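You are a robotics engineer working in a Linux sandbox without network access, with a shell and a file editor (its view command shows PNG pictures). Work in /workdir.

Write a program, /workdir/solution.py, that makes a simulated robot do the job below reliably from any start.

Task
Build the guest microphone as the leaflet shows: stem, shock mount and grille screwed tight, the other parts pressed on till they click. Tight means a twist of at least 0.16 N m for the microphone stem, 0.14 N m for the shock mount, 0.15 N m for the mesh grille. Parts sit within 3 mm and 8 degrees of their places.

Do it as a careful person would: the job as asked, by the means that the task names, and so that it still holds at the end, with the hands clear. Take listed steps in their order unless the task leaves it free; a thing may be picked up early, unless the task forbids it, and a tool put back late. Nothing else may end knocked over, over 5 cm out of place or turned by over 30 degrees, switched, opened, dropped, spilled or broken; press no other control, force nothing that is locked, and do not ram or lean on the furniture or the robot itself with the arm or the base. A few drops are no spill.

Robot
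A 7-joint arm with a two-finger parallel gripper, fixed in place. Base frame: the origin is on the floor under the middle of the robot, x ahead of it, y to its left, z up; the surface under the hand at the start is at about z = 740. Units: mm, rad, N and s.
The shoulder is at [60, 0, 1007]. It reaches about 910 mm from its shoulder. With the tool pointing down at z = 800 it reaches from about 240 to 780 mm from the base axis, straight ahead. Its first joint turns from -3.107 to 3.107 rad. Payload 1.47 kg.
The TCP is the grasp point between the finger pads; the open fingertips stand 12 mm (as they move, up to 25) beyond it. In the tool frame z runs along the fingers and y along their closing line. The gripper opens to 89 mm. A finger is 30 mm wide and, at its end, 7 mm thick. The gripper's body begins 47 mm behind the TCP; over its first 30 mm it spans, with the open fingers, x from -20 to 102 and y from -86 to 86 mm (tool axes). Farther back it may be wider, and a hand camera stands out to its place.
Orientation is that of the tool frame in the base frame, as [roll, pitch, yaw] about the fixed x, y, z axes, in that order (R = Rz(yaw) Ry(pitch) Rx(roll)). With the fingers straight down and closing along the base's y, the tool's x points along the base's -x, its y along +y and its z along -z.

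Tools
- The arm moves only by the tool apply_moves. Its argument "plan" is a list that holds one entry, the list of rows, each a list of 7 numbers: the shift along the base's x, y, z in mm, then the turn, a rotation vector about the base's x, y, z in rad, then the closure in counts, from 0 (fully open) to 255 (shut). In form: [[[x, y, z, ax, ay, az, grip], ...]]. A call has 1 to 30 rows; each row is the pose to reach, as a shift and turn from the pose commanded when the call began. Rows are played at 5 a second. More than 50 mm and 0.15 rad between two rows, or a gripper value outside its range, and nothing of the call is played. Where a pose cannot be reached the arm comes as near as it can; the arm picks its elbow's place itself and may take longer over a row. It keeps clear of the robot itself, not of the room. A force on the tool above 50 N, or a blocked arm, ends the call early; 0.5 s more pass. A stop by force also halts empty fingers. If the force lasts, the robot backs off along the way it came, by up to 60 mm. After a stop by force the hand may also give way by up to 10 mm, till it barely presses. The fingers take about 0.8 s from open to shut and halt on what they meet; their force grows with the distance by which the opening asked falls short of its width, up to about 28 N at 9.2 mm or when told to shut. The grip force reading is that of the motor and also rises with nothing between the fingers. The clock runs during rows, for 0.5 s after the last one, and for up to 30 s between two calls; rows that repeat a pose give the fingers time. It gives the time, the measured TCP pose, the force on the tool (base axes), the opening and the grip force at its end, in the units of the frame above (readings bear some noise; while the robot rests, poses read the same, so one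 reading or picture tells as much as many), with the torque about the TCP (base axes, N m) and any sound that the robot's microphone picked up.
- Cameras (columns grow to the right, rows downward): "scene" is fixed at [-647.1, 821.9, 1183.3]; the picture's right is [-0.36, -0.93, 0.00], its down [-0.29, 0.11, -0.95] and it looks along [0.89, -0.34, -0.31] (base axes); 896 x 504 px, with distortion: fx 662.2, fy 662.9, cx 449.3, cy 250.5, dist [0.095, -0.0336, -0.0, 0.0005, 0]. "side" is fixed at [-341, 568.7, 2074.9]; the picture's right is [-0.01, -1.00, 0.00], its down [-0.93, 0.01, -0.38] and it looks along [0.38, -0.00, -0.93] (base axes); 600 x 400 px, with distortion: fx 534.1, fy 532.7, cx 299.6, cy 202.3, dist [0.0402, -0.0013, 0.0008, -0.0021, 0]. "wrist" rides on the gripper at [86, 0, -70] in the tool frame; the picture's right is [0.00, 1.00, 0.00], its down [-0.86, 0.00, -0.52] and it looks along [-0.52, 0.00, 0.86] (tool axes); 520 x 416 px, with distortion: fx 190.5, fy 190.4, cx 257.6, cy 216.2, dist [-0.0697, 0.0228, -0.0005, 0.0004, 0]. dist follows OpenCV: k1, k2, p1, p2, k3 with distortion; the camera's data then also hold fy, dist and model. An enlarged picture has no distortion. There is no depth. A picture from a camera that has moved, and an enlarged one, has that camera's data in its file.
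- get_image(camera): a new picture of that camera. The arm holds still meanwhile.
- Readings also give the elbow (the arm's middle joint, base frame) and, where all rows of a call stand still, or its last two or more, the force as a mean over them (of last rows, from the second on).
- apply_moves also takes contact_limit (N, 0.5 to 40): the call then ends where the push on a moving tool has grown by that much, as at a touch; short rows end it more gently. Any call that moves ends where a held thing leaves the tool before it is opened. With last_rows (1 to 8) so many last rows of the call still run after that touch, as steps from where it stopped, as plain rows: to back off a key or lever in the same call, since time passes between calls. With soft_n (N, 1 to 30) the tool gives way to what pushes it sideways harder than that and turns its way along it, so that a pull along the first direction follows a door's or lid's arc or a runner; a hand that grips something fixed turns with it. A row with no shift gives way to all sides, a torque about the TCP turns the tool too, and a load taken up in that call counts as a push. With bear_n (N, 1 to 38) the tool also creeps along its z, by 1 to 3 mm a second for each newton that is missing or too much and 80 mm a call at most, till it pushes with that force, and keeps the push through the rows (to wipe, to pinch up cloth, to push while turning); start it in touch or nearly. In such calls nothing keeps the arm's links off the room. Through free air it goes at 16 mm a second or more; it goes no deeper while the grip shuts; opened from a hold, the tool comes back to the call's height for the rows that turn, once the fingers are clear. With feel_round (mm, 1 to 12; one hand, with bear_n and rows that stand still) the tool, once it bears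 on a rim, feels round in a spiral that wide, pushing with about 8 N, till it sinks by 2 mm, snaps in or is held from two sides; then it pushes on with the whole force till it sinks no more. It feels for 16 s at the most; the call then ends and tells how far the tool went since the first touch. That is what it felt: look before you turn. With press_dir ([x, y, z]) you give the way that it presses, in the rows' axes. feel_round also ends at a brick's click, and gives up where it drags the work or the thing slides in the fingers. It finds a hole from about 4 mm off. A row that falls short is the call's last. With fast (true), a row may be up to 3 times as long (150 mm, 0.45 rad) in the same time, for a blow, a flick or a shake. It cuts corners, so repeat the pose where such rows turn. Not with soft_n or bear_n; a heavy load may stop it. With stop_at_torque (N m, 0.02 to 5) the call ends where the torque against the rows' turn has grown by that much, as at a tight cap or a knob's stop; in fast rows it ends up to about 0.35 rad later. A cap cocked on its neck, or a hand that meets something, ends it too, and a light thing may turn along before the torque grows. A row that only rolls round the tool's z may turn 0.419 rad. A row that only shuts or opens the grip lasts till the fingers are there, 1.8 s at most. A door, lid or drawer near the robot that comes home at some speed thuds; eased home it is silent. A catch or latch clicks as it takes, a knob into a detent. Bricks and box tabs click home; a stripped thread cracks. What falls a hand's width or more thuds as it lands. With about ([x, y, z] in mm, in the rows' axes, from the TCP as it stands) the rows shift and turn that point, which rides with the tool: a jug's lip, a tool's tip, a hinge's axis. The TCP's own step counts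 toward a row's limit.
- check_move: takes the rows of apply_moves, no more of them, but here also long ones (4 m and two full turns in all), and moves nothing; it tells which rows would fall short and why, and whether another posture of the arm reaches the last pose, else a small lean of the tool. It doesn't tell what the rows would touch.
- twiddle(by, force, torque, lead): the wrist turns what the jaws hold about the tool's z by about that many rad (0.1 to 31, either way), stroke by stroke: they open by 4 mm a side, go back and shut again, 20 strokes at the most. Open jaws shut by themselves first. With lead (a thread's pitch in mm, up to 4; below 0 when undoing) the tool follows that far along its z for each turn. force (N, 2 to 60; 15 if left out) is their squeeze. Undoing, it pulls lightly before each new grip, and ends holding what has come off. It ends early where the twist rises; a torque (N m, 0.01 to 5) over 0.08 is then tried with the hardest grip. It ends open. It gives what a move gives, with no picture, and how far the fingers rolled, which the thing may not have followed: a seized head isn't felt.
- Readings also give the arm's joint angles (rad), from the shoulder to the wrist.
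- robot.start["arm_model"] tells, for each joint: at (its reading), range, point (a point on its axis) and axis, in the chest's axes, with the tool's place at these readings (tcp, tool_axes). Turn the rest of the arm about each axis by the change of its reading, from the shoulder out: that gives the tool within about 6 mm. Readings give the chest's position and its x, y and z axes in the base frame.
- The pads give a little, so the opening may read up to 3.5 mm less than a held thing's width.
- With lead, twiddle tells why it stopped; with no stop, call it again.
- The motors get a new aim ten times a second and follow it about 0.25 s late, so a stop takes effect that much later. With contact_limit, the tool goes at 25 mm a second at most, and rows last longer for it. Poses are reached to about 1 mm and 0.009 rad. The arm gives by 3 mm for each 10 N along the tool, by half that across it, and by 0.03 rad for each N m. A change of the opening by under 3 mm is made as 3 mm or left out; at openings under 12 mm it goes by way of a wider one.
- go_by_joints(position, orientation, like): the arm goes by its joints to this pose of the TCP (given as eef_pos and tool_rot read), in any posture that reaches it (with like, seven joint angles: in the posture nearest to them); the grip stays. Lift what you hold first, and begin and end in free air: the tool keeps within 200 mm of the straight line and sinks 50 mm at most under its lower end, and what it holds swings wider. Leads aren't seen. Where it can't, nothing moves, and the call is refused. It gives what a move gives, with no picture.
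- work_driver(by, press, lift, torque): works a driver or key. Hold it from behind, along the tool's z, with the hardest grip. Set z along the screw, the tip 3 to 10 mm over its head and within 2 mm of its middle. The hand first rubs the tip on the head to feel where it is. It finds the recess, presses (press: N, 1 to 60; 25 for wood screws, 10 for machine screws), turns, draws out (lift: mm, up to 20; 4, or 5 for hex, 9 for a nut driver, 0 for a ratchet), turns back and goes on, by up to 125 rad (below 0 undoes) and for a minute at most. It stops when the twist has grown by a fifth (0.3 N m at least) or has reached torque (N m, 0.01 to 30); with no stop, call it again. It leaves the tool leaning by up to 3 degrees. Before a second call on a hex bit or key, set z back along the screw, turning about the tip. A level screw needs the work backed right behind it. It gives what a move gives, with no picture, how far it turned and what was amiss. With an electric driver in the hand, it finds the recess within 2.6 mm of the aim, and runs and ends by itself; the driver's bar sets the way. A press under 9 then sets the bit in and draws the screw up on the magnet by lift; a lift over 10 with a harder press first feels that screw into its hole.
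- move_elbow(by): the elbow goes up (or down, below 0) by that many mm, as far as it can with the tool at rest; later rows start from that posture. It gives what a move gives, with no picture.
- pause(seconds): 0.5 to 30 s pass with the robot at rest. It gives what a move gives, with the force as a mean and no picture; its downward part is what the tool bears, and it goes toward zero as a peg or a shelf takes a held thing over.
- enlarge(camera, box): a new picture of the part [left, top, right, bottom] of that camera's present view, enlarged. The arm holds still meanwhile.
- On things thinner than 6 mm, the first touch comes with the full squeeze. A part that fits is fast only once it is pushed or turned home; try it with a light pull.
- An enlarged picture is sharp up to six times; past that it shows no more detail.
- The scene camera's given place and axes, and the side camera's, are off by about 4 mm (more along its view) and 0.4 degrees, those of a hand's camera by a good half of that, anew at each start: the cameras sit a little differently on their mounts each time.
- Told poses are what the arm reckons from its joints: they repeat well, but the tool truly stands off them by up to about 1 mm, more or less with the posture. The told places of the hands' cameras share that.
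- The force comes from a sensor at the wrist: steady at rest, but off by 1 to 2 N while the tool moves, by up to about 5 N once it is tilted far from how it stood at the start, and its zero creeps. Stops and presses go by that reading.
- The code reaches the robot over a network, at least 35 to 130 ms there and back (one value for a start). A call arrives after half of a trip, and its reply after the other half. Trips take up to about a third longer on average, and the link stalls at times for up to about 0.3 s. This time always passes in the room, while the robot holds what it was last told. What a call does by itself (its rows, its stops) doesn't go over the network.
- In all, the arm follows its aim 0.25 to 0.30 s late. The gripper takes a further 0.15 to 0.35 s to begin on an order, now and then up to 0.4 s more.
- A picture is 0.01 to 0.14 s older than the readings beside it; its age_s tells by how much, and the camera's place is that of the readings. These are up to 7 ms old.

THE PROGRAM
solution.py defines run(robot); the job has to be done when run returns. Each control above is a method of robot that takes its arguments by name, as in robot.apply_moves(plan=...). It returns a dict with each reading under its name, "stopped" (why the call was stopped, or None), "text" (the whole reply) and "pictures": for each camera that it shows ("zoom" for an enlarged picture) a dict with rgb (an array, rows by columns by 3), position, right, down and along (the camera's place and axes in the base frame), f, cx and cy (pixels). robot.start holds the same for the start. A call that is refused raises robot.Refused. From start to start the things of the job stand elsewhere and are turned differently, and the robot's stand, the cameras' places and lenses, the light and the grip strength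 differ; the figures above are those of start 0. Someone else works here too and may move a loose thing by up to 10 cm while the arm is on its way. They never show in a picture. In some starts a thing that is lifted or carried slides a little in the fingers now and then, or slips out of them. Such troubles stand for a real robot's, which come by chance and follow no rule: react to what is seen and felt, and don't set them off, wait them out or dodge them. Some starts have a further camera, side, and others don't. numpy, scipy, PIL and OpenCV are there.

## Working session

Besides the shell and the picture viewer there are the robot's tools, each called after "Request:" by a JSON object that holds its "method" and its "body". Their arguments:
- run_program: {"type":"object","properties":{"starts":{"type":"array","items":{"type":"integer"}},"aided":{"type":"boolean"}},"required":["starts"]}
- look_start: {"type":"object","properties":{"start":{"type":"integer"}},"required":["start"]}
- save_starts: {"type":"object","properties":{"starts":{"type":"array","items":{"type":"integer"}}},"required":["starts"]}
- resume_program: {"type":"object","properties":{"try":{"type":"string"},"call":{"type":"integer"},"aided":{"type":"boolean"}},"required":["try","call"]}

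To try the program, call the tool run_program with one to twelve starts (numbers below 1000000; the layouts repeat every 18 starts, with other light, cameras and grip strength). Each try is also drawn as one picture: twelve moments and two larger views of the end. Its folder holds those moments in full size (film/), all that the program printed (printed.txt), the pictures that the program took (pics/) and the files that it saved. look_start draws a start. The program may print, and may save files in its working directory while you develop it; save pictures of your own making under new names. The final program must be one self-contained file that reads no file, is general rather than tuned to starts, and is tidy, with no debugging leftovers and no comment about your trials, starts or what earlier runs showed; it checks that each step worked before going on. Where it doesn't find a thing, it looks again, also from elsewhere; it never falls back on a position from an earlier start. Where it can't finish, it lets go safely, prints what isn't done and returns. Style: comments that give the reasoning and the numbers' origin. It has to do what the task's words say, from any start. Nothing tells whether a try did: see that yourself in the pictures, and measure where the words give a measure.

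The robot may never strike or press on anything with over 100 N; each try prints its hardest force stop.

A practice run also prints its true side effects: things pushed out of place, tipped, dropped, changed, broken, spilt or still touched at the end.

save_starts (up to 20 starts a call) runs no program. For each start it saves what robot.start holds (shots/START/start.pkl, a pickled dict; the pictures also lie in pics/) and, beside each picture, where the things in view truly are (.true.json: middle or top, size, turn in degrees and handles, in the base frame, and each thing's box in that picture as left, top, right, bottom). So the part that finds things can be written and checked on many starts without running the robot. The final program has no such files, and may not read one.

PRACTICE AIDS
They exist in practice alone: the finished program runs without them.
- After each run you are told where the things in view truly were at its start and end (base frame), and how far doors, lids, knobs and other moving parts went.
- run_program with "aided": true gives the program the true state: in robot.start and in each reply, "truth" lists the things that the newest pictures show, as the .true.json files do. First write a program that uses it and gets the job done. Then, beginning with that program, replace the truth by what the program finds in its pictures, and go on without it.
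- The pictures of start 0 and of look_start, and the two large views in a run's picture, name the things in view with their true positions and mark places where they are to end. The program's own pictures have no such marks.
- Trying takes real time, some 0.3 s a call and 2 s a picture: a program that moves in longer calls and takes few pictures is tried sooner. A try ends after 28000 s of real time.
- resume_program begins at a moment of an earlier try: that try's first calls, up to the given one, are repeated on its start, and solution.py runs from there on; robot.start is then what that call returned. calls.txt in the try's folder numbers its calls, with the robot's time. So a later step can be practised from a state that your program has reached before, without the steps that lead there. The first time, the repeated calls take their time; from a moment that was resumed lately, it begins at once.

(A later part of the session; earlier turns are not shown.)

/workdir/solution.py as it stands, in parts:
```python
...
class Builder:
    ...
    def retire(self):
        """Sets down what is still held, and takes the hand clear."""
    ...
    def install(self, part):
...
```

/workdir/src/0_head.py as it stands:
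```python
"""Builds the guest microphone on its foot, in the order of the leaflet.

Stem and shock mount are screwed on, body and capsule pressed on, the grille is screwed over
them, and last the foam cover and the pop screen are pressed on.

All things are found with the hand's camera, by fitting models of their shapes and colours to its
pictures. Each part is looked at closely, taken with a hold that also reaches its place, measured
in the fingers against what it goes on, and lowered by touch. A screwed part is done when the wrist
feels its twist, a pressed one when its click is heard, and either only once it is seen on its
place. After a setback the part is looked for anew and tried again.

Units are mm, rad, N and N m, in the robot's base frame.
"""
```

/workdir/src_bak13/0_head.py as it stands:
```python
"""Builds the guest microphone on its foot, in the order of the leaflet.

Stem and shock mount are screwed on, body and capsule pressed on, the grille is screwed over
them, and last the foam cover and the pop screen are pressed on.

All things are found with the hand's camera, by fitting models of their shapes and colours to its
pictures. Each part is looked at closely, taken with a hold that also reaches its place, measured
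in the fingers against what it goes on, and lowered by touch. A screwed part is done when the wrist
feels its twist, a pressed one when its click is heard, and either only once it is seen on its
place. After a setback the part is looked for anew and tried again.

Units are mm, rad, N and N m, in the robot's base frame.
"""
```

```bash
cd /workdir && cat exp.sh mk.sh; for i in 3 4 5; do echo "--- x$i"; cat x$i.py | head -40; done; sed -n '476,520p' runs/078_start315/calls.txt
```

```text
#!/bin/bash
cd /workdir; cat src/[a-z]_*.py $1 > solution.py; python -m py_compile solution.py
#!/bin/bash
# mk.sh dev|final
cd /workdir
if [ "$1" = final ]; then cat src/0_head.py src/[a-z]_*.py > solution.py; else cat src/[a-z]_*.py harness.py > solution.py; fi
python -m py_compile solution.py
--- x3

def _run(robot):
    robot.apply_moves(plan=[[[0,-20,0,0,0,0,255],[0,-20,-35,0,0,0,255],[0,-20,-70,0,0,0,255],[0,-20,-70,0,0,0,255],[0,-10,-70,0,0,0,255],[0,0,-70,0,0,0,255],[0,10,-70,0,0,0,255],[0,10,-30,0,0,0,255],[0,0,0,0,0,0,255]]])
    p=robot.pause(seconds=3)
    r=robot.get_image(camera='wrist'); robot.start={**robot.start,**p,**r}
    print([ (t['centre'],t['tilt'],t['yaw']) for t in r['truth'] if t['name']=='pop screen'])
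    b=Builder(robot); room,eyes=b.room,b.eyes
    room.board.pose=pose((244,428,740),UP*np.radians(-45))
    room.built=room.parts[:6]; room.place_foot(pose((278,452.8,746),UP*np.radians(-49.5)))
    room.holder.pose=pose((110,632.5,746),UP*np.radians(-45))
    eyes.find_board()
    eyes.correction=pose((-0.21,-0.42,-1.83),(-7.65e-3,4.68e-3,-1.39e-3))
    try:
        for _ in range(3):
            try:
                if b.advance(room.parts[6]): print('done'); break
            except Setback as s: print(s); b.back_off()
    except Setback as s: print('Stopped',s)
    b.retire()
--- x4

def run(robot):
    last=[robot.start]; foam=[None]; tl=[0]
    c=lambda o:255*(1-o/89)
    def mv(rows,o,**k):
        r=robot.apply_moves(plan=[[[*map(float,x),0,0,0,c(o)] for x in rows]],**k); last[0]=r
        for t in r.get('truth') or []:
            if t['name']=='foam cover': foam[0]=np.array(t['centre']); tl[0]=t['tilt']
        return r
    def to(p,o,n=3,**k):
        d=np.array(p)-last[0]['eef_pos']; return mv([d*(i+1)/n for i in range(n)],o,**k)
    mv([[0,0,0]],50)
    axis=np.array([291,506.])
    import os
    try: i=len(os.listdir('/workdir/runs'))
    except Exception as e: print(e); i=int(np.random.default_rng().integers(8))
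    off=np.array([(2.5,2.5),(-2.5,2.5),(0,0),(0,3.5)][(i-102)%4])
    for _ in range(2): to(np.array(last[0]['eef_pos'])+np.r_[axis+off,1003]-foam[0],50)
    s=f'{i} before {foam[0]-np.r_[axis,0]} {tl[0]}'
    mv([[0,0,-k] for k in range(1,18)],50,contact_limit=2.5)
    s+=f' touch {foam[0]-np.r_[axis,0]} {tl[0]}'
    o=OPEN
    mv([[0,0,0]],o)
    b=np.arange(1,25)*np.pi/4
    r=mv([[4*np.cos(k),4*np.sin(k),-SINK*k/b[-1]] for k in b]+[[0,0,-SINK]],o)
    s+=f' circled {foam[0]-np.r_[axis,0]} {tl[0]} F {r["force"]}'
    mv([[0,0,0]],68)
    print(s,'free',foam[0]-np.r_[axis,0],tl[0])
OPEN,SINK=56,0
--- x5

def run(robot):
    last=[robot.start]
    c=lambda o:255*(1-o/89)
    def mv(rows,o,tag,**k):
        r=robot.apply_moves(plan=[[[*map(float,x),c(o)] for x in rows]],**k); last[0]=r
        t=[t for t in r.get('truth') or [] if t['name']=='foam cover']
        rel=np.array(t[0]['centre'])-r['eef_pos'] if t else None
        print(tag,r['time_s'],'w',r['gripper_width'],'gf',r['gripper_force'],t and (rel.round(1).tolist(),t[0]['tilt']),(r['stopped'] or '')[:45],r.get('heard') or '')
        return rel
    mv([np.array([-.14,-.13,-1,0,0,0])*DEEP*f for f in(.3,.6,1)],74,'deeper')
    mv([[0]*6],OPEN,'grip')
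    mv([[0,0,z,0,0,0] for z in (5,10)],OPEN,'lift')
    mv([np.array([-70,-37,30,0,0,0])*f for f in(.2,.4,.6,.8,1)],OPEN,'in')
    home=np.array(last[0]['eef_pos'])
    up=np.array([0,0,200,0,0,0.]); ac=np.array([-143,110,29,.16,-.12,.43])
    way=[up*f for f in (.1,.31,.52,.73,.9,1)]+[up+ac*f for f in (.12,.35,.58,.81,.95,1)]
    for i in range(4):
        for rows,tag in ((way,'there'),([w-way[-1] for w in way[::-1][1:]]+[-way[-1]],'back')):
            mv(rows,OPEN,tag)
            if last[0]['stopped']: return
OPEN,DEEP=50,12
476 750.8 s apply_moves
477 750.8 s enlarge
478 753.1 s apply_moves
479 753.2 s check_move
480 757.4 s apply_moves
481 757.4 s enlarge
482 758.6 s apply_moves
483 761.4 s apply_moves
484 762.6 s apply_moves
485 764.0 s apply_moves
486 765.9 s apply_moves
487 768.4 s apply_moves
488 769.8 s apply_moves
489 772.1 s apply_moves
490 772.3 s check_move
491 774.9 s apply_moves
492 774.9 s enlarge
493 775.1 s check_move
494 777.1 s apply_moves
495 777.1 s enlarge
496 777.3 s check_move
497 781.9 s apply_moves
498 781.9 s enlarge
499 782.7 s check_move
500 786.4 s apply_moves
501 786.5 s enlarge
502 786.5 s enlarge
503 786.6 s check_move
504 788.4 s apply_moves
505 788.5 s enlarge
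506 788.5 s enlarge
507 788.7 s check_move
508 790.8 s apply_moves
509 790.8 s enlarge
510 790.9 s enlarge
511 791.0 s check_move
512 793.0 s apply_moves
513 793.0 s enlarge
514 793.1 s enlarge
515 807.5 s check_move
516 809.7 s apply_moves
517 809.7 s enlarge
518 809.9 s check_move
519 812.6 s apply_moves
520 812.7 s enlarge
```

```bash
cd /workdir && cat > x6.py <<'EOF'

def _run(robot):
    p=robot.pause(seconds=0.5)
    pics={}
    for c in ('scene','wrist'): pics.update(robot.get_image(camera=c)['pictures'])
    robot.start={**robot.start,**p,'pictures':pics}
    builder=Builder(robot); room=builder.room
    room.built=room.parts[:3]
    try:
        for part in room.parts[3:5]: builder.install(part)
    except Setback as s: print('Stopped',s)
    builder.retire()
EOF
cat src/[a-z]_*.py harness.py x6.py > solution.py; python -m py_compile solution.py; ls runs/078_start315/pics | sed -n '255,300p' | tr '\n' ' '
```

```text
486_zoom.json 486_zoom.png 495_zoom.json 495_zoom.png 496_zoom.json 496_zoom.png 497_zoom.json 497_zoom.png 499_zoom.json 499_zoom.png 500_zoom.json 500_zoom.png 512_zoom.json 512_zoom.png 515_zoom.json 515_zoom.png 518_zoom.json 518_zoom.png 521_zoom.json 521_zoom.png 525_zoom.json 525_zoom.png 537_zoom.json 537_zoom.png 540_zoom.json 540_zoom.png 543_zoom.json 543_zoom.png 546_zoom.json 546_zoom.png 547_zoom.json 547_zoom.png 550_zoom.json 550_zoom.png 551_zoom.json 551_zoom.png 554_zoom.json 554_zoom.png 555_zoom.json 555_zoom.png 558_zoom.json 558_zoom.png 559_zoom.json 559_zoom.png 562_zoom.json 562_zoom.png 
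```

Request:
{"method": "resume_program", "body": {"try": "078_start315", "call": 489, "aided": true}}

```text
start 315: the program ran to its end; ended at 1298 s after 317 calls; force stops 0; side effects: none; picture: runs/079_start315/film.png
truly, at the start (base frame, mm): microphone stem middle [163.0, 629.0, 759.0], turned 32.0 degrees; shock mount middle [229.0, 709.0, 766.0], turned 174.0 degrees; microphone body middle [324.0, 396.0, 767.0], turned 15.0 degrees; microphone capsule middle [232.0, 294.0, 751.0], turned -44.0 degrees; mesh grille middle [494.0, 392.0, 769.0], turned 177.0 degrees; foam cover middle [350.0, 223.0, 775.0], turned 102.0 degrees; pop screen middle [110.0, 704.0, 857.0], turned -45.0 degrees
truly, at the end (base frame, mm): microphone stem middle [296.0, 500.0, 799.0], turned -159.0 degrees; shock mount middle [296.0, 500.0, 846.0], turned 5.0 degrees; microphone body middle [296.0, 500.0, 890.0], turned -169.0 degrees; microphone capsule middle [296.0, 500.0, 940.0], turned 70.0 degrees; mesh grille middle [296.0, 500.0, 945.0], turned -179.0 degrees; foam cover middle [350.0, 223.0, 775.0], turned 102.0 degrees; pop screen middle [109.0, 703.0, 857.0], turned -45.0 degrees; microphone foot middle [280.0, 523.0, 763.0], turned -56.0 degrees; green work board middle [244.0, 498.0, 751.0], turned -45.0 degrees; guest microphone leaflet middle [517.0, 729.0, 873.0], turned -62.0 degrees
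mesh grille: it is not to be seen on its place
```

```bash
cd /workdir && grep -v "^  #" runs/079_start315/log.txt | cut -c1-220 | sed -n '1,140p'
```

```text
advance microphone capsule cpu=1
survey  cpu=1
  spot 0.75 0.00 microphone foot c=[273.5 526.5 763. ] tilt=0.0 err=[1.5 0.5 0. ] true tilt=0 yaw=135.7/-45.0
  spot 1.14 0.75 leaflet c=[502.5 720.7 872.8] tilt=0.0
  spot 0.70 1.14 pop screen c=[111.6 702.  855.5] tilt=0.1 err=[ 1.6 -2.  -1.5] true tilt=0 yaw=-46.2/-45.0
  spot 1.24 0.70 foam cover c=[350.6 222.6 769.3] tilt=1.6 err=[ 0.6 -0.4 -5.7] true tilt=0
  spot 0.25 1.24 microphone capsule None
  spot 1.01 0.25 mesh grille c=[494.7 391.4 764.7] tilt=0.7 err=[ 0.7 -0.6 -4.3] true tilt=0
calibrate  cpu=16
  calibrate supports [0.5  0.57 0.51 0.54 0.42 0.6  0.71 0.59 0.62 0.47]
  spot 0.93 0.96 microphone foot c=[272.2 527.3 763. ] tilt=0.0 err=[0.2 1.3 0. ] true tilt=0 yaw=-45.4/-45.0
  spot 1.12 0.93 leaflet c=[504.6 721.1 872.8] tilt=0.0
  spot 0.85 1.12 pop screen c=[110.2 705.4 858.8] tilt=0.2 err=[0.2 1.4 1.8] true tilt=0 yaw=-45.1/-45.0
  spot 1.23 0.85 foam cover c=[350.5 224.6 775.4] tilt=2.0 err=[0.5 1.6 0.4] true tilt=0
  spot 0.21 1.23 microphone capsule None
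  spot 1.02 0.21 mesh grille c=[494.6 393.4 771. ] tilt=0.8 err=[0.6 1.4 2. ] true tilt=0
  = microphone foot c=[272.2 527.3 763. ] tilt=0.0 err=[0.2 1.3 0. ] true tilt=0 yaw=-45.4/-45.0
  = leaflet c=[504.6 721.1 872.8] tilt=0.0
  = pop screen's holder c=[110.2 705.7 755.8] tilt=0.2
  = microphone stem c=[291.9 507.4 799. ] tilt=0.0 err=[-0.1  0.4 -0. ] true tilt=0
  = shock mount c=[291.9 507.4 846. ] tilt=0.0 err=[-0.1  0.4 -0. ] true tilt=0
  = microphone body c=[291.9 507.4 889.5] tilt=0.0 err=[-0.1  0.4 -0.5] true tilt=0
  = mesh grille c=[494.6 393.4 771. ] tilt=0.8 err=[0.6 1.4 2. ] true tilt=0
  = foam cover c=[350.5 224.6 775.4] tilt=2.0 err=[0.5 1.6 0.4] true tilt=0
  = pop screen c=[110.2 705.4 858.8] tilt=0.2 err=[0.2 1.4 1.8] true tilt=0 yaw=-45.1/-45.0
  correction [-1.53  0.92 -6.67  0.    0.    0.  ]
survey  cpu=32
  spot 0.96 0.97 microphone foot c=[272.2 527.3 763. ] tilt=0.0 err=[0.2 1.3 0. ] true tilt=0 yaw=-45.4/-45.0
  spot 1.06 1.04 pop screen c=[110.2 705.4 858.8] tilt=0.2 err=[0.2 1.4 1.8] true tilt=0 yaw=-45.1/-45.0
  spot 1.38 1.22 foam cover c=[350.5 224.6 775.4] tilt=2.0 err=[0.5 1.6 0.4] true tilt=0
  spot 0.22 1.38 microphone capsule None
  spot 0.95 0.98 mesh grille c=[494.6 393.4 771. ] tilt=0.8 err=[0.6 1.4 2. ] true tilt=0
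  = microphone foot c=[272.2 527.3 763. ] tilt=0.0 err=[0.2 1.3 0. ] true tilt=0 yaw=-45.4/-45.0
  = leaflet c=[504.6 721.1 872.8] tilt=0.0
  = pop screen's holder c=[110.2 705.7 755.8] tilt=0.2
  = microphone stem c=[291.9 507.4 799. ] tilt=0.0 err=[-0.1  0.4 -0. ] true tilt=0
  = shock mount c=[291.9 507.4 846. ] tilt=0.0 err=[-0.1  0.4 -0. ] true tilt=0
  = microphone body c=[291.9 507.4 889.5] tilt=0.0 err=[-0.1  0.4 -0.5] true tilt=0
  = mesh grille c=[494.6 393.4 771. ] tilt=0.8 err=[0.6 1.4 2. ] true tilt=0
  = foam cover c=[350.5 224.6 775.4] tilt=2.0 err=[0.5 1.6 0.4] true tilt=0
  = pop screen c=[110.2 705.4 858.8] tilt=0.2 err=[0.2 1.4 1.8] true tilt=0 yaw=-45.1/-45.0
  correction [-1.53  0.92 -6.67  0.    0.    0.  ]
survey  cpu=47
  spot 0.96 0.98 microphone foot c=[272.2 527.3 763. ] tilt=0.0 err=[0.2 1.3 0. ] true tilt=0 yaw=-45.4/-45.0
  spot 0.84 0.57 pop screen c=[110.2 705.4 858.8] tilt=0.2 err=[0.2 1.4 1.8] true tilt=0 yaw=-45.1/-45.0
  spot 1.10 1.11 foam cover c=[350.5 224.6 775.4] tilt=2.0 err=[0.5 1.6 0.4] true tilt=0
  spot 0.28 1.10 microphone capsule None
  spot 1.03 1.03 mesh grille c=[494.6 393.4 771. ] tilt=0.8 err=[0.6 1.4 2. ] true tilt=0
  = microphone foot c=[272.2 527.3 763. ] tilt=0.0 err=[0.2 1.3 0. ] true tilt=0 yaw=-45.4/-45.0
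  = leaflet c=[504.6 721.1 872.8] tilt=0.0
  = pop screen's holder c=[110.2 705.7 755.8] tilt=0.2
  = microphone stem c=[291.9 507.4 799. ] tilt=0.0 err=[-0.1  0.4 -0. ] true tilt=0
  = shock mount c=[291.9 507.4 846. ] tilt=0.0 err=[-0.1  0.4 -0. ] true tilt=0
  = microphone body c=[291.9 507.4 889.5] tilt=0.0 err=[-0.1  0.4 -0.5] true tilt=0
  = mesh grille c=[494.6 393.4 771. ] tilt=0.8 err=[0.6 1.4 2. ] true tilt=0
  = foam cover c=[350.5 224.6 775.4] tilt=2.0 err=[0.5 1.6 0.4] true tilt=0
  = pop screen c=[110.2 705.4 858.8] tilt=0.2 err=[0.2 1.4 1.8] true tilt=0 yaw=-45.1/-45.0
  correction [-1.53  0.92 -6.67  0.    0.    0.  ]
inspect microphone capsule cpu=67
  on_seat False [0.07 0.09 0.42 0.24 0.12 0.11 0.17 0.19 0.17 0.12 0.2  0.16]
  inspect False 0.17 microphone capsule c=[291.9 507.4 943. ] tilt=0.0 err=[ 65.9 220.4 192. ] true tilt=180
survey  cpu=68
  spot 1.13 1.13 microphone foot c=[272.2 527.3 763. ] tilt=0.0 err=[0.2 1.3 0. ] true tilt=0 yaw=-45.4/-45.0
  spot 0.95 0.73 pop screen c=[110.2 705.4 858.8] tilt=0.2 err=[0.2 1.4 1.8] true tilt=0 yaw=-45.1/-45.0
  spot 1.34 1.11 foam cover c=[350.5 224.6 775.4] tilt=2.0 err=[0.5 1.6 0.4] true tilt=0
  spot 0.15 1.34 microphone capsule None
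  spot 0.94 0.98 mesh grille c=[494.6 393.4 771. ] tilt=0.8 err=[0.6 1.4 2. ] true tilt=0
  = microphone foot c=[272.2 527.3 763. ] tilt=0.0 err=[0.2 1.3 0. ] true tilt=0 yaw=-45.4/-45.0
  = leaflet c=[504.6 721.1 872.8] tilt=0.0
  = pop screen's holder c=[110.2 705.7 755.8] tilt=0.2
  = microphone stem c=[291.9 507.4 799. ] tilt=0.0 err=[-0.1  0.4 -0. ] true tilt=0
  = shock mount c=[291.9 507.4 846. ] tilt=0.0 err=[-0.1  0.4 -0. ] true tilt=0
  = microphone body c=[291.9 507.4 889.5] tilt=0.0 err=[-0.1  0.4 -0.5] true tilt=0
  = mesh grille c=[494.6 393.4 771. ] tilt=0.8 err=[0.6 1.4 2. ] true tilt=0
  = foam cover c=[350.5 224.6 775.4] tilt=2.0 err=[0.5 1.6 0.4] true tilt=0
  = pop screen c=[110.2 705.4 858.8] tilt=0.2 err=[0.2 1.4 1.8] true tilt=0 yaw=-45.1/-45.0
  correction [-1.53  0.92 -6.67  0.    0.    0.  ]
survey  cpu=83
  spot 1.08 1.08 microphone foot c=[272.2 527.3 763. ] tilt=0.0 err=[0.2 1.3 0. ] true tilt=0 yaw=-45.4/-45.0
  spot 1.05 1.04 pop screen c=[110.2 705.4 858.8] tilt=0.2 err=[0.2 1.4 1.8] true tilt=0 yaw=-45.1/-45.0
  spot 1.17 1.14 foam cover c=[350.5 224.6 775.4] tilt=2.0 err=[0.5 1.6 0.4] true tilt=0
  spot 1.00 1.17 microphone capsule c=[226.3 286.4 751.1] tilt=177.8 err=[ 0.3 -0.6  0.1] true tilt=180
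  spot 1.06 1.06 mesh grille c=[494.6 393.4 771. ] tilt=0.8 err=[0.6 1.4 2. ] true tilt=0
  = microphone foot c=[272.2 527.3 763. ] tilt=0.0 err=[0.2 1.3 0. ] true tilt=0 yaw=-45.4/-45.0
  = leaflet c=[504.6 721.1 872.8] tilt=0.0
  = pop screen's holder c=[110.2 705.7 755.8] tilt=0.2
  = microphone stem c=[291.9 507.4 799. ] tilt=0.0 err=[-0.1  0.4 -0. ] true tilt=0
  = shock mount c=[291.9 507.4 846. ] tilt=0.0 err=[-0.1  0.4 -0. ] true tilt=0
  = microphone body c=[291.9 507.4 889.5] tilt=0.0 err=[-0.1  0.4 -0.5] true tilt=0
  = microphone capsule c=[226.3 286.4 751.1] tilt=177.8 err=[ 0.3 -0.6  0.1] true tilt=180
  = mesh grille c=[494.6 393.4 771. ] tilt=0.8 err=[0.6 1.4 2. ] true tilt=0
  = foam cover c=[350.5 224.6 775.4] tilt=2.0 err=[0.5 1.6 0.4] true tilt=0
  = pop screen c=[110.2 705.4 858.8] tilt=0.2 err=[0.2 1.4 1.8] true tilt=0 yaw=-45.1/-45.0
  correction [-1.53  0.92 -6.67  0.    0.    0.  ]
inspect microphone capsule cpu=100
  inspect True 0.98 microphone capsule c=[226.7 287.4 752.6] tilt=179.1 err=[0.7 0.4 1.6] true tilt=180
pick microphone capsule cpu=101
approach microphone capsule cpu=101
  approach slant=140 lean=39 hold=[-7.71  0.   18.75]
  check True 0.83 pic 125 microphone capsule c=[225.8 287.6 752.4] tilt=179.1 err=[-0.2  0.6  1.4] true tilt=180
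  way_in microphone capsule wanted=103 got=103 at [ 137. -163.   12.]
park microphone capsule cpu=102
  hold True H0=0.71 H1=0.87 pic 135 moved [-3.82  0.05  5.96  0.    0.41 -0.  ] microphone capsule c=[356.6 388.6 820.2] tilt=89.8 err=[-0.4  0.6 -5.8] true tilt=91 tool err [-4.   0.1  4.3]
advance microphone capsule cpu=102
inspect microphone capsule cpu=102
  inspect True 1.24 microphone capsule c=[361.3 390.2 759.4] tilt=89.9 err=[0.3 0.2 2.4] true tilt=90
pick microphone capsule cpu=104
approach microphone capsule cpu=104
  approach slant=90 lean=0 hold=[20.    0.   16.44]
  check True 0.78 pic 154 microphone capsule c=[361.5 390.1 759.4] tilt=90.0 err=[0.5 0.1 2.4] true tilt=90
  way_in microphone capsule wanted=0 got=0 at [161.   5.  19.]
insert microphone capsule cpu=104
  hold True H0=0.82 H1=0.87 pic 164 moved [ 0.07 -0.29  0.04 -0.    0.1  -0.01] microphone capsule c=[284.4 499.9 993.1] tilt=0.4 err=[ 1.4 -1.1  0.1] true tilt=0 tool err [-0.1 -0.2 -1.7]
  check True 0.00 pic 166 microphone foot c=[272.2 527.3 763. ] tilt=0.0 err=[0.2 1.3 0. ] true tilt=0 yaw=-45.4/-45.0
  check False 0.00 pic 164 microphone stem c=[291.9 507.4 799. ] tilt=0.0 err=[-0.1  0.4 -0. ] true tilt=0
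  check False 0.00 pic 164 shock mount c=[291.9 507.4 846. ] tilt=0.0 err=[-0.1  0.4 -0. ] true tilt=0
  check True 0.61 pic 164 microphone body c=[293.3 506.  889.5] tilt=0.0 err=[ 1.3 -1.  -0.5] true tilt=0
  hold True H0=0.81 H1=0.86 pic 168 moved [-0.25 -0.42 -0.23 -0.    0.09 -0.01] microphone capsule c=[293.1 505.9 959.8] tilt=0.1 err=[ 2.1 -1.1 -0.2] true tilt=0 tool err [ 0.2 -0.8 -2.3]
  check False 0.00 pic 168 microphone stem c=[293.3 506.  799. ] tilt=0.0 err=[ 1.3 -1.  -0. ] true tilt=0
  check False 0.00 pic 168 shock mount c=[293.3 506.  846. ] tilt=0.0 err=[ 1.3 -1.  -0. ] true tilt=0
  check True 0.72 pic 168 microphone body c=[294.8 505.5 889.5] tilt=0.0 err=[ 2.8 -1.5 -0.5] true tilt=0
  inserted over_seat=1.9
press microphone capsule cpu=105
  check True 0.85 pic 189 microphone capsule c=[292.6 507.6 943.4] tilt=0.6 err=[0.6 0.6 1.4] true tilt=0
  check True 0.83 pic 198 microphone capsule c=[293.  507.4 942.1] tilt=0.2 err=[1.  0.4 2.1] true tilt=0
advance mesh grille cpu=106
inspect mesh grille cpu=106
  inspect True 1.14 mesh grille c=[495.4 392.9 769.9] tilt=1.3 err=[1.4 0.9 0.9] true tilt=0
pick mesh grille cpu=107
approach mesh grille cpu=107
  approach slant=0 lean=1 hold=[-0.    0.   37.56]
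  check True 0.64 pic 211 mesh grille c=[495.3 392.7 770. ] tilt=1.3 err=[1.3 0.7 1. ] true tilt=0
  way_in mesh grille wanted=52 got=52 at [253. 100.  30.]
insert mesh grille cpu=107
  hold True H0=0.25 H1=0.52 pic 220 moved [ 1.   -0.69 21.43 -0.01 -0.25  0.01] mesh grille c=[293.2 493.7 997.2] tilt=0.4 err=[ 2.2 -0.3  3.2] true tilt=2 tool err [ 2.3 -0.2 -3.2]
  check True 0.68 pic 222 microphone foot c=[272.8 527.3 763. ] tilt=0.0 err=[0.8 0.3 0. ] true tilt=0 yaw=-45.5/-45.0
  check True 0.72 pic 220 shock mount c=[292.7 507.6 846. ] tilt=0.0 err=[ 0.7  0.6 -0. ] true tilt=0
  check True 0.67 pic 220 microphone body c=[292.6 507.7 889.5] tilt=0.0 err=[ 0.6  0.7 -0.5] true tilt=0
  check True 0.65 pic 220 microphone capsule c=[291.9 507.8 940. ] tilt=0.0 err=[-0.1  0.8 -0. ] true tilt=0
  hold True H0=0.42 H1=0.46 pic 224 moved [-0.53 -0.61 -0.35 -0.01 -0.21  0.  ] mesh grille c=[292.1 508.6 985.5] tilt=0.3 err=[ 2.1 -0.4  2.5] true tilt=2 tool err [ 2.1  0.  -2.5]
```

```bash
cd /workdir && cat src/d_vision.py
```

```text
# ----------------------------------------------------------------------------------------------
# Seeing
# ----------------------------------------------------------------------------------------------

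# Colours as measured on the things: log of red over green, of blue over green and of brightness,
# each less that of the board in the same light; then the spread of each.
PALETTE = np.array([
    [0.01, 0.00, -0.10, 0.045, 0.03, 0.35],  # BOARD
    [0.47, -0.08, 0.20, 0.035, 0.035, 0.30],  # WOOD
    [0.33, 0.10, 0.15, 0.08, 0.06, 0.35],  # STEEL
    [0.34, 0.14, -0.65, 0.09, 0.05, 0.22],  # BLACK
    [0.33, 0.12, -0.20, 0.06, 0.05, 0.18],  # GREY
    [0.37, 0.09, 0.55, 0.04, 0.05, 0.22],  # WHITE
    [0.06, 0.38, -0.10, 0.07, 0.07, 0.30],  # BLUE
    [0.38, -0.38, -0.10, 0.12, 0.14, 0.40],  # GOLD
    [0.76, -0.38, 0.00, 0.07, 0.12, 0.25],  # ORANGE
    [0.78, -0.25, -0.65, 0.08, 0.12, 0.20],  # CAVITY
], np.float32)


def camera_pose(picture):
    frame = pose(picture["position"])
    frame[:3, :3] = np.transpose([picture[axis] for axis in ("right", "down", "along")])
    return frame


class View:
    """An enlarged (so undistorted) picture, and the camera's pose."""

    def __init__(self, picture, tint=None):
        # Logarithms make contrasts the same in light and shade; the 20 keeps black's grain down.
        self.logs = cv2.GaussianBlur(np.log(picture["rgb"].astype(np.float32) + 20), (0, 0), 0.9)
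        self.focal, self.middle = picture["f"], np.array([picture["cx"], picture["cy"]])
        self.frame = camera_pose(picture)
        self.tint = tint  # the board's colour in this camera

    @cached_property
    def tones(self):
        red, green, blue = np.moveaxis(self.logs, 2, 0)
        return np.dstack([red - green, blue - green, (red + green + blue) / 3])

    @property
    def green(self):
        """The board in a wide picture, whatever the colour cast. Wood fills much of that; the
        board's red lies 0.47 under the wood's, and that of grey things only 0.15."""
        red, blue = self.tones[..., 0], self.tones[..., 1]
        return (red < np.nanpercentile(red, 80) - 0.31) & (blue < np.nanmedian(blue) + 0.2)

    @cached_property
    def likeness(self):
        """For each pixel and colour, how much more it is like that than like the ground."""
        tones = self.tones - self.tint
        fits = np.dstack([np.exp(-0.5 * (((tones - row[:3]) / row[3:]) ** 2).sum(2))
                          for row in PALETTE])
        rivals = fits[..., [BOARD, WOOD]].sum(2, keepdims=True) * (np.arange(len(PALETTE)) > WOOD)
        return fits / (fits + rivals + 0.04)

    def evened(self, thing):
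        """A copy in which to tell a thing's poses apart. A mesh shows edges everywhere, and so
        suits any pose; with its bright wires taken out, it is a plain dark band."""
        view = copy(self)
        radius = int(thing.shape.weave / 2 * self.focal / length(thing.centre - self.eye))
        if radius:
            disc = cv2.getStructuringElement(cv2.MORPH_ELLIPSE, (2 * radius + 1,) * 2)
            dark = cv2.morphologyEx(np.nan_to_num(self.logs, nan=9), cv2.MORPH_OPEN, disc)
            view.logs = cv2.GaussianBlur(np.minimum(dark, self.logs), (5, 5), 0.9)
        return view

    @property
    def eye(self):
        return place_of(self.frame)

    def local(self, points):
        return (points - self.eye) @ self.frame[:3, :3]

    def pixels(self, points):
        local = self.local(points)
        return self.middle + self.focal * local[..., :2] / np.maximum(local[..., 2:], 1)

    def sample(self, image, pixels):
        """An image's values at a 2-D array of pixels; NaN where they fall outside."""
        return cv2.remap(image, pixels.astype(np.float32), None, cv2.INTER_LINEAR,
                         borderMode=cv2.BORDER_CONSTANT, borderValue=[np.nan] * 4)


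def hidden(points, eye, things):
    """Which of the points lie behind these things, as seen from the eye."""
    strides = np.r_[1.5, 3, 5, np.arange(8, 40, 4), np.arange(40, 300, 7)]
    rays = points[:, None] + unit(eye - points)[:, None] * strides[:, None]
    covered = np.zeros(len(points), bool)
    for thing in things:
        covered |= thing.shape.distance(thing.pose, rays, 0).min(1) < -0.5
    return covered


def visible_edges(thing, view, others):
    """Indices of the edge samples that should show in this view."""
    shape = thing.shape
    towards = unit(carry(inv(thing.pose), view.eye[None]) - shape.edges)
    faces = ((shape.before * towards).sum(1) > 0) * 1 + ((shape.after * towards).sum(1) > 0)
    chosen = np.flatnonzero((faces == 1) | (faces == 2) & shape.marked)
    # Edges that run towards the eye crowd together in the picture: thin them out to match.
    crosswise = np.cumsum(length(np.cross(shape.tangents, towards))[chosen])
    chosen = chosen[np.diff(np.floor(crosswise), prepend=0) > 0]
    return chosen[~hidden(carry(thing.pose, shape.edges[chosen]), view.eye, [thing, *others])]


def edge_misses(view, points, tangents, reach):
    """Looks for the picture's edge within reach (mm) across each of these edge samples.

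    Gives for those in the picture: the points, how far off the edge lies (mm), how clear it is
    (0 to 1), and the direction in which the point would have to go.
    """
    pixels = view.pixels(points)
    along = unit(view.pixels(points + 0.1 * tangents) - pixels)
    across = along[:, ::-1] * [1, -1]
    local = view.local(points)
    per_mm = view.focal / local[:, 2]
    offsets = np.linspace(-1, 1, 25) * np.maximum(reach * per_mm, 2.5)[:, None]
    line = pixels[:, None] + across[:, None] * offsets[..., None]
    along = along * np.maximum(0.6 * per_mm, 1)[:, None]  # a mean over 3 mm evens the mesh out
    slope = sum(side * view.sample(view.logs, line + (side * across + aside * along)[:, None])
                for side in (-1, 1) for aside in range(-2, 3)) / 5
    inside = np.isfinite(slope).all(axis=(1, 2))
    strength = np.nan_to_num(length(slope))
    # Steps of 0.15 (in logs, over 2 px) are well above the board's lines and the wood's grain.
    clear = strength[:, 1:-1] ** 2 / (strength[:, 1:-1] ** 2 + 0.15 ** 2)
    peaks = (strength[:, 1:-1] >= strength[:, :-2]) & (strength[:, 1:-1] > strength[:, 2:])
    nearness = np.exp(-0.7 * np.linspace(-1, 1, 25)[1:-1] ** 2)
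    rows, best = np.arange(len(points)), np.argmax(clear * peaks * nearness, axis=1)
    a, b, c = (strength[rows, best + k] for k in range(3))
    between = np.clip(0.5 * (c - a) / np.maximum(2 * b - a - c, 1e-6), -0.5, 0.5)
    miss = (offsets[rows, best + 1] + between * (offsets[:, 1] - offsets[:, 0])) / per_mm
    way = np.c_[across, -(across * local[:, :2]).sum(1) / local[:, 2]] @ view.frame[:3, :3].T
    return points[inside], miss[inside], (clear * peaks)[rows, best][inside], way[inside]


Fit = namedtuple("Fit", "support count correction")


def fit_edges(thing, views, spread, others=(), reaches=(5, 4, 3, 2, 1.3, 1.3), camera_spread=0):
    """Moves the thing's pose till its edges lie on those of the pictures.

    The spread tells how far it may be off (shift in mm, turn in rad; 0 holds it). With a camera
    spread (mm), the camera's place on the hand is fitted too and the views are corrected. Gives
    the share of the edge samples that were found in place (none if too few are in view to tell),
    their count, and the correction of the camera.
    """
    spreads = np.r_[spread, [camera_spread] * 3]
    moved, correction, support = np.zeros(9), np.eye(4), 0.0
    for reach in reaches:
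        rows, misses, clears = [], [], []
        for view in views:
            chosen = visible_edges(thing, view, others)
            if not len(chosen):
                continue
            points, miss, clear, way = edge_misses(
                view, carry(thing.pose, thing.shape.edges[chosen]),
                thing.shape.tangents[chosen] @ thing.pose[:3, :3].T, reach)
            turning = np.cross(points - thing.centre, way)
            rows.append(np.c_[way, turning, -way @ view.frame[:3, :3]] * spreads)
            misses.append(miss)
            clears.append(clear)
        if sum(map(len, misses)) < 12:
            return Fit(0.0, 0, correction)
        rows, misses, clears = map(np.concatenate, (rows, misses, clears))
        step = np.zeros(9)
        for _ in range(4):  # reweighted least squares, so that stray edges count for little
            weights = clears / (1 + ((misses - rows @ step) / (0.3 * reach)) ** 2)
            normal = rows.T @ (rows * weights[:, None]) + np.eye(9)
            step = np.linalg.solve(normal, rows.T @ (weights * misses) - moved)
        support = np.mean(clears * np.exp(-((misses - rows @ step) / 0.8) ** 2))
        moved, step, centre = moved + step, step * spreads, thing.centre
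        thing.pose = pose(centre + step[:3], step[3:6]) @ pose(-centre) @ thing.pose
        correction = correction @ pose(step[6:])
        for view in views:
            view.frame = view.frame @ pose(step[6:])
    return Fit(support, len(misses), correction)


def hulls_of(things):
    return [carry(thing.pose, hull) for thing in things for hull in thing.shape.hulls]


def blanked(view, image, hulls):
    """A copy of an image of the view, with NaN where the solids round these point sets show."""
    mask = np.zeros(image.shape[:2], np.uint8)
    for points in hulls:
        points = points[view.local(points)[:, 2] > 10]
        if len(points) > 2:
            cv2.fillConvexPoly(mask, cv2.convexHull(view.pixels(points).astype(np.int32)), 1)
    image = image.astype(np.float32)
    image[cv2.dilate(mask, np.ones((5, 5), np.uint8)) > 0] = np.nan
    return image


def from_above(views, images, height):
    """The images as maps of a level plane; NaN where one does not show it."""
    return np.array([view.sample(image, view.pixels(MAP + UP * height))
                     for view, image in zip(views, images)])


def known_mean(values, weights=1.0, axis=0, slack=1e-6):
    """A weighted mean that passes over NaN; slack pulls it to zero where little is known."""
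    weights = weights * np.isfinite(values)
    return (np.nan_to_num(values) * weights).sum(axis) / (weights.sum(axis) + slack)


def green_patch(views):
    """Pose and size of the rectangle round the largest green patch on the table, or None."""
    maps = from_above(views, [view.green.astype(np.float32) for view in views], BOARD_Z)
    mask = (np.nan_to_num(maps).max(0) > 0.5).astype(np.uint8)
    mask = cv2.morphologyEx(mask, cv2.MORPH_OPEN, np.ones((3, 3), np.uint8))
    count, labels, stats, _ = cv2.connectedComponentsWithStats(mask)
    if count < 2 or stats[1:, cv2.CC_STAT_AREA].max() * CELL ** 2 < 0.1 * BOARD_SIZE.prod():
        return None
    cells = MAP[labels == 1 + np.argmax(stats[1:, cv2.CC_STAT_AREA])]
    middle, size, degrees = cv2.minAreaRect(cells[:, :2].astype(np.float32))
    frame = pose((*middle, TABLE_Z), UP * np.radians(degrees + 90 * (size[0] < size[1])))
    if frame[:2, 1] @ middle < 0:  # its y shall point away from the robot
        frame = frame @ turned(UP, np.pi)
    return frame, np.sort(size)[::-1]


def colour_scores(shape, poses, view, likeness):
    """How well each pose has the thing's colours inside its outline, and not just outside.

    Gives the scores (1 at best) and the share of the thing that the view shows.
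    """
    def look_up(points, colours):
        column, row = np.moveaxis(view.pixels(carry(poses, points)).round().astype(int), -1, 0)
        inside = (row >= 0) & (row < len(likeness)) & (column >= 0) & (column < likeness.shape[1])
        return np.where(inside, likeness[row * inside, column * inside, colours], np.nan)

    towards = unit(carry(inv(poses), view.eye[None])[:, 0] - shape.centre)
    facing = (towards @ shape.normals.T).clip(0)
    within = look_up(shape.spots, shape.colours)
    first = unit(np.cross(towards, (0.8, 0.6, 0.1)))
    outward = (np.cos(full_circle(20))[:, None] * first[:, None]
               + np.sin(full_circle(20))[:, None] * np.cross(towards, first)[:, None])
    halo = shape.extremes[np.argmax(outward @ shape.extremes.T, axis=2)]
    halo = halo + outward * (2.5 + shape.radius / 25)
    sides = np.roll(halo, -1, axis=1) - halo
    around = np.concatenate([look_up(halo + sides * t, -1) for t in (0.1, 0.3, 0.5, 0.7, 0.9)], 1)
    scores = (known_mean(within, facing, axis=1)
              - known_mean(around, np.tile(length(sides), 5), axis=1))
    return scores, known_mean(np.isfinite(within), facing, axis=1)


def colour_share(shape, frame, view):
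    """How much of what the view shows inside the shape's outline has one of its colours."""
    likeness = view.likeness[..., np.unique(shape.colours)].max(2)
    return known_mean(view.sample(likeness, view.pixels(carry(frame, shape.spots))[None])[0])


class Search:
    """Looks for one thing in a set of views, leaving out where some other things show.

    Patches of its colours give places; there each stance is scored by colour, the best are shaken
    into better poses, and their edges decide.
    """

    def __init__(self, thing, views, room, left_out=()):
        self.thing, self.shape, self.views, self.room = thing, thing.shape, views, room
        self.images = []
        for view in views:  # with a last layer for any of its colours
            any_colour = view.likeness[..., np.unique(self.shape.colours)].max(2)
            image = np.dstack([view.likeness, any_colour])
            self.images.append(blanked(view, image, hulls_of(left_out)))

    def colour(self, poses):
        scores, shares = np.swapaxes([colour_scores(self.shape, poses, view, image)
                                      for view, image in zip(self.views, self.images)], 0, 1)
        return known_mean(scores, shares ** 2, slack=0.1)

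    def places(self, allowed):
        """The likeliest of the map's allowed cells: patches of its colours and about its size."""
        height = BOARD_Z + min(self.shape.centre[2], 18)
        layers = [image[..., -1].copy() for image in self.images]
        plan, size = known_mean(from_above(self.views, layers, height)), self.thing.blob / CELL
        blobs = (cv2.GaussianBlur(plan, (0, 0), 0.6 * size)
                 - cv2.GaussianBlur(plan, (0, 0), 1.5 * size))
        peaks = allowed & (blobs > 0.04) & (blobs == cv2.dilate(blobs, np.ones((7, 7), np.uint8)))
        return MAP[peaks][np.argsort(-blobs[peaks])[:5]]

    def guesses(self, places, offsets):
        """Rough poses at these places: the best standing, lying and upside-down ones."""
        kinds = np.round(tilt_of(self.thing.stances) / (np.pi / 2))
        found = []
        for place in places:
            poses = pose(place + offsets, UP * heading_of(self.room.board.pose))[:, None]
            poses = self.room.settled(self.shape, poses @ self.thing.stances)
            scores = self.colour(poses.reshape(-1, 4, 4)).reshape(poses.shape[:2])
            order = np.argsort(-scores.max(0))
            for kind in np.unique(kinds):
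                found += [(scores[:, k].max(), poses[scores[:, k].argmax(), k])
                          for k in order[kinds[order] == kind][:2]]
        found.sort(key=lambda entry: -entry[0])
        return [self.shaken(guess) for score, guess in found[:7] if score > 0.5 * found[0][0]]

    def shaken(self, guess):
        """Moves a pose to the mean of the best of many near ones, in narrowing rounds."""
        random = np.random.default_rng(0)

        def moved(steps):
            centre = carry(guess, self.shape.centre[None])[0]
            poses = pose(centre + steps[..., :3], steps[..., 3:]) @ pose(-centre) @ guess
            return self.room.settled(self.shape, poses)

        for width in (1, 0.6, 0.3):
            steps = random.normal(size=(100, 6)) * self.thing.shake * width
            guess = moved(steps[np.argsort(-self.colour(moved(steps)))[:12]].mean(0))
        return guess

    def look_alikes(self, guess):
        """One stretch of a part can pass for another, either way round. Gives for each way the
        best of the poses slid along its axis."""
        slid = guess @ pose(np.outer(np.arange(-28, 29, 4), UP))
        for poses in (slid, slid @ pose(2 * self.shape.centre) @ turned(EY, np.pi)):
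            poses = self.room.settled(self.shape, poses)
            yield self.shaken(poses[np.argmax(self.colour(poses))])

    def best(self, guesses):
        """The merit (colour score plus share of edges found) and the pose of the best guess."""
        others, results = self.room.known(but=[self.thing]), [(0.0, None)]
        for guess in guesses:
            trial = Thing(self.thing.name, self.shape, pose=guess)
            support = fit_edges(trial, self.views, self.thing.shake, others).support
            doubt = 0.1 * (tilt_of(trial.pose) > 2.4)  # parts are seldom left on their heads
            merit = self.colour(trial.pose[None])[0] + support - doubt
            results.append((merit, trial.pose))
        return max(results, key=lambda result: result[0])
```

```bash
cd /workdir && ls runs/079_start315/o | head -60 | tr '\n' ' '; cat t43.py; grep -v "^  #" runs/079_start315/log.txt | cut -c1-220 | sed -n '140,200p'
```

```text
0007_survey.jpg 0008_survey.jpg 0011_survey.jpg 0012_survey.jpg 0015_survey.jpg 0016_survey.jpg 0019_survey.jpg 0020_survey.jpg 0023_survey.jpg 0026_survey.jpg 0030_survey.jpg 0034_clutter.jpg 0034_survey.jpg 0039_survey.jpg 0040_survey.jpg 0043_survey.jpg 0044_survey.jpg 0047_survey.jpg 0048_survey.jpg 0051_survey.jpg 0052_clutter.jpg 0052_survey.jpg 0056_survey.jpg 0057_survey.jpg 0060_survey.jpg 0061_survey.jpg 0064_survey.jpg 0065_survey.jpg 0068_survey.jpg 0069_clutter.jpg 0069_survey.jpg 0072_inspect.jpg 0072_survey.jpg 0075_inspect.jpg 0075_survey.jpg 0078_inspect.jpg 0078_survey.jpg 0081_survey.jpg 0082_survey.jpg 0085_survey.jpg 0086_survey.jpg 0089_survey.jpg 0090_survey.jpg 0093_survey.jpg 0094_clutter.jpg 0094_survey.jpg 0098_survey.jpg 0099_survey.jpg 0102_survey.jpg 0103_survey.jpg 0106_survey.jpg 0107_survey.jpg 0110_survey.jpg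 0111_clutter.jpg 0111_survey.jpg 0114_inspect.jpg 0117_inspect.jpg 0120_inspect.jpg 0120_room.pkl 0125_check.jpg from t36 import *
import types
def rd(f):
    j=json.load(open(f[:-4]+'.json')); j['rgb']=cv2.imread(f)[:,:,::-1].copy(); return j
class Run:
    def __init__(s,d,near,foot):
        s.d=d; zs=sorted(glob.glob(d+'/pics/*zoom.png'))
        vs=[View(rd(g)) for g in zs[:8]]
        s.tint=np.median(np.concatenate([v.tones[v.green] for v in vs]),0)
        s.corr=np.eye(4)
        t=Thing('f',FOOT_SHAPE,pose=pose((*foot[:2],746),UP*np.radians(foot[2])))
        fit=fit_edges(t,[s.view(n,89) for n in near],5*LEVEL_SPREAD,[],(8,6,4,3,2,2,1.3,1.3),camera_spread=2.5)
        s.corr=fit.correction; s.foot=t.pose; print('corr',place_of(s.corr),fit.support)
    def view(s,n,opening):
        j=rd(f'{s.d}/pics/{n:03d}_zoom.png'); v=View(j,s.tint); v.rgb=j['rgb']; v.tool=v.frame@inv(MOUNT); v.frame=v.frame@s.corr
        v.logs=blanked(v,v.logs,[carry(v.tool,p) for p in gripper_pieces(opening)]); return v
def draw(v,things,others=()):
    im=(255*(v.rgb[:,:,::-1]/255)**0.75).astype(np.uint8).copy(); im[~np.isfinite(v.logs[...,0])]//=2
    for t,c in zip(things,[(0,0,255),(255,0,0),(0,255,0)]):
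        k=visible_edges(t,v,others)
        for u in v.pixels(carry(t.pose,t.shape.edges[k])):
            if np.abs(u).max()<5000: cv2.circle(im,tuple((u*8).round().astype(int)),10,c,-1,cv2.LINE_AA,3)
    return im
if __name__=='__main__':
    R=Run('runs/068_start301',[24,29,34,39],(202,527,-45))
    for n in (318,329,336,340,356): 
        v=R.view(n,42); print(n,place_of(v.tool).round(1),np.degrees(np.pi-tilt_of(v.tool)).round(1))
    room=Room(); part=room.parts[4]
    vs=[R.view(n,42.2) for n in (329,330)]
    arm=Arm.__new__(Arm); arm.tool=vs[0].tool; arm.opening=42.2; arm.held_width=43
    hold=pose(UP*(tip_reach(43)-12))@turned(EY,tilt_of(arm.tool))@pose(-UP*26)
    arm.take_hold(part,hold); e=Eyes.__new__(Eyes); e.arm=arm; e.room=room
    t0=copy(part); import t36
    g=Eyes.check_hold.__globals__; fe=g['fit_edges']; log=[]
    def spy(t,*a,**k):
        r=fe(t,*a,**k); log.append((round(r.support,2),r.count)); return r
    g['fit_edges']=spy
    print(e.check_hold(vs),step_between(hold,arm.hold).round(2),log[:12],max(log))
    cv2.imwrite('v/m.jpg',np.hstack([draw(v,[t0,part]) for v in vs]))
  hold True H0=0.42 H1=0.46 pic 224 moved [-0.53 -0.61 -0.35 -0.01 -0.21  0.  ] mesh grille c=[292.1 508.6 985.5] tilt=0.3 err=[ 2.1 -0.4  2.5] true tilt=2 tool err [ 2.1  0.  -2.5]
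  check True 0.66 pic 224 shock mount c=[291.6 507.9 846. ] tilt=0.0 err=[-0.4  0.9 -0. ] true tilt=0
  check True 0.61 pic 224 microphone body c=[292.2 508.2 889.5] tilt=0.0 err=[ 0.2  1.2 -0.5] true tilt=0
  check True 0.55 pic 224 microphone capsule c=[291.7 508.2 940. ] tilt=0.0 err=[-0.3  1.2 -0. ] true tilt=0
  inserted over_seat=7.1
screw mesh grille cpu=121
  check False 0.25 pic 272 mesh grille c=[291.7 508.2 944.5] tilt=0.0 err=[-4.3  8.2 -0.5] true tilt=0
SETBACK in advance: it is not to be seen on its place
back_off  cpu=121
advance mesh grille cpu=121
survey  cpu=121
  spot 0.54 0.79 microphone foot c=[280.7 524.8 763. ] tilt=0.0 err=[0.7 1.8 0. ] true tilt=0 yaw=-56.8/-56.0
  spot 0.86 0.85 pop screen c=[110.2 705.4 858.8] tilt=0.2 err=[1.2 2.4 1.8] true tilt=0 yaw=-45.1/-45.0
  spot 1.24 1.24 foam cover c=[350.5 224.6 775.4] tilt=2.0 err=[0.5 1.6 0.4] true tilt=0
  = microphone foot c=[280.7 524.8 763. ] tilt=0.0 err=[0.7 1.8 0. ] true tilt=0 yaw=-56.8/-56.0
  = leaflet c=[504.6 721.1 872.8] tilt=0.0
  = pop screen's holder c=[110.2 705.7 755.8] tilt=0.2
  = microphone stem c=[296.1 501.4 799. ] tilt=0.0 err=[ 0.1  1.4 -0. ] true tilt=0
  = shock mount c=[296.1 501.4 846. ] tilt=0.0 err=[ 0.1  1.4 -0. ] true tilt=0
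  = microphone body c=[296.1 501.4 889.5] tilt=0.0 err=[ 0.1  1.4 -0.5] true tilt=0
  = microphone capsule c=[296.1 501.4 940. ] tilt=0.0 err=[ 0.1  1.4 -0. ] true tilt=0
  = mesh grille c=[296.1 501.4 944.5] tilt=0.0 err=[ 0.1  1.4 -0.5] true tilt=0
  = foam cover c=[350.5 224.6 775.4] tilt=2.0 err=[0.5 1.6 0.4] true tilt=0
  = pop screen c=[110.2 705.4 858.8] tilt=0.2 err=[1.2 2.4 1.8] true tilt=0 yaw=-45.1/-45.0
  correction [-1.53  0.92 -6.67  0.    0.    0.  ]
inspect mesh grille cpu=137
  on_seat True [0.52 0.27 0.29 0.27 0.17 0.17 0.19 0.19 0.21 0.19 0.2  0.2 ]
  inspect True 1.24 mesh grille c=[296.3 501.  946.4] tilt=1.3 err=[0.3 1.  1.4] true tilt=0
screw mesh grille cpu=138
  check True 0.61 pic 303 mesh grille c=[296.2 501.  947.3] tilt=1.2 err=[0.2 1.  2.3] true tilt=0
  check True 0.57 pic 316 mesh grille c=[296.4 500.5 946.3] tilt=0.4 err=[0.4 0.5 1.3] true tilt=0
retire  cpu=138
END calls=317 real=693 cpu=138
```

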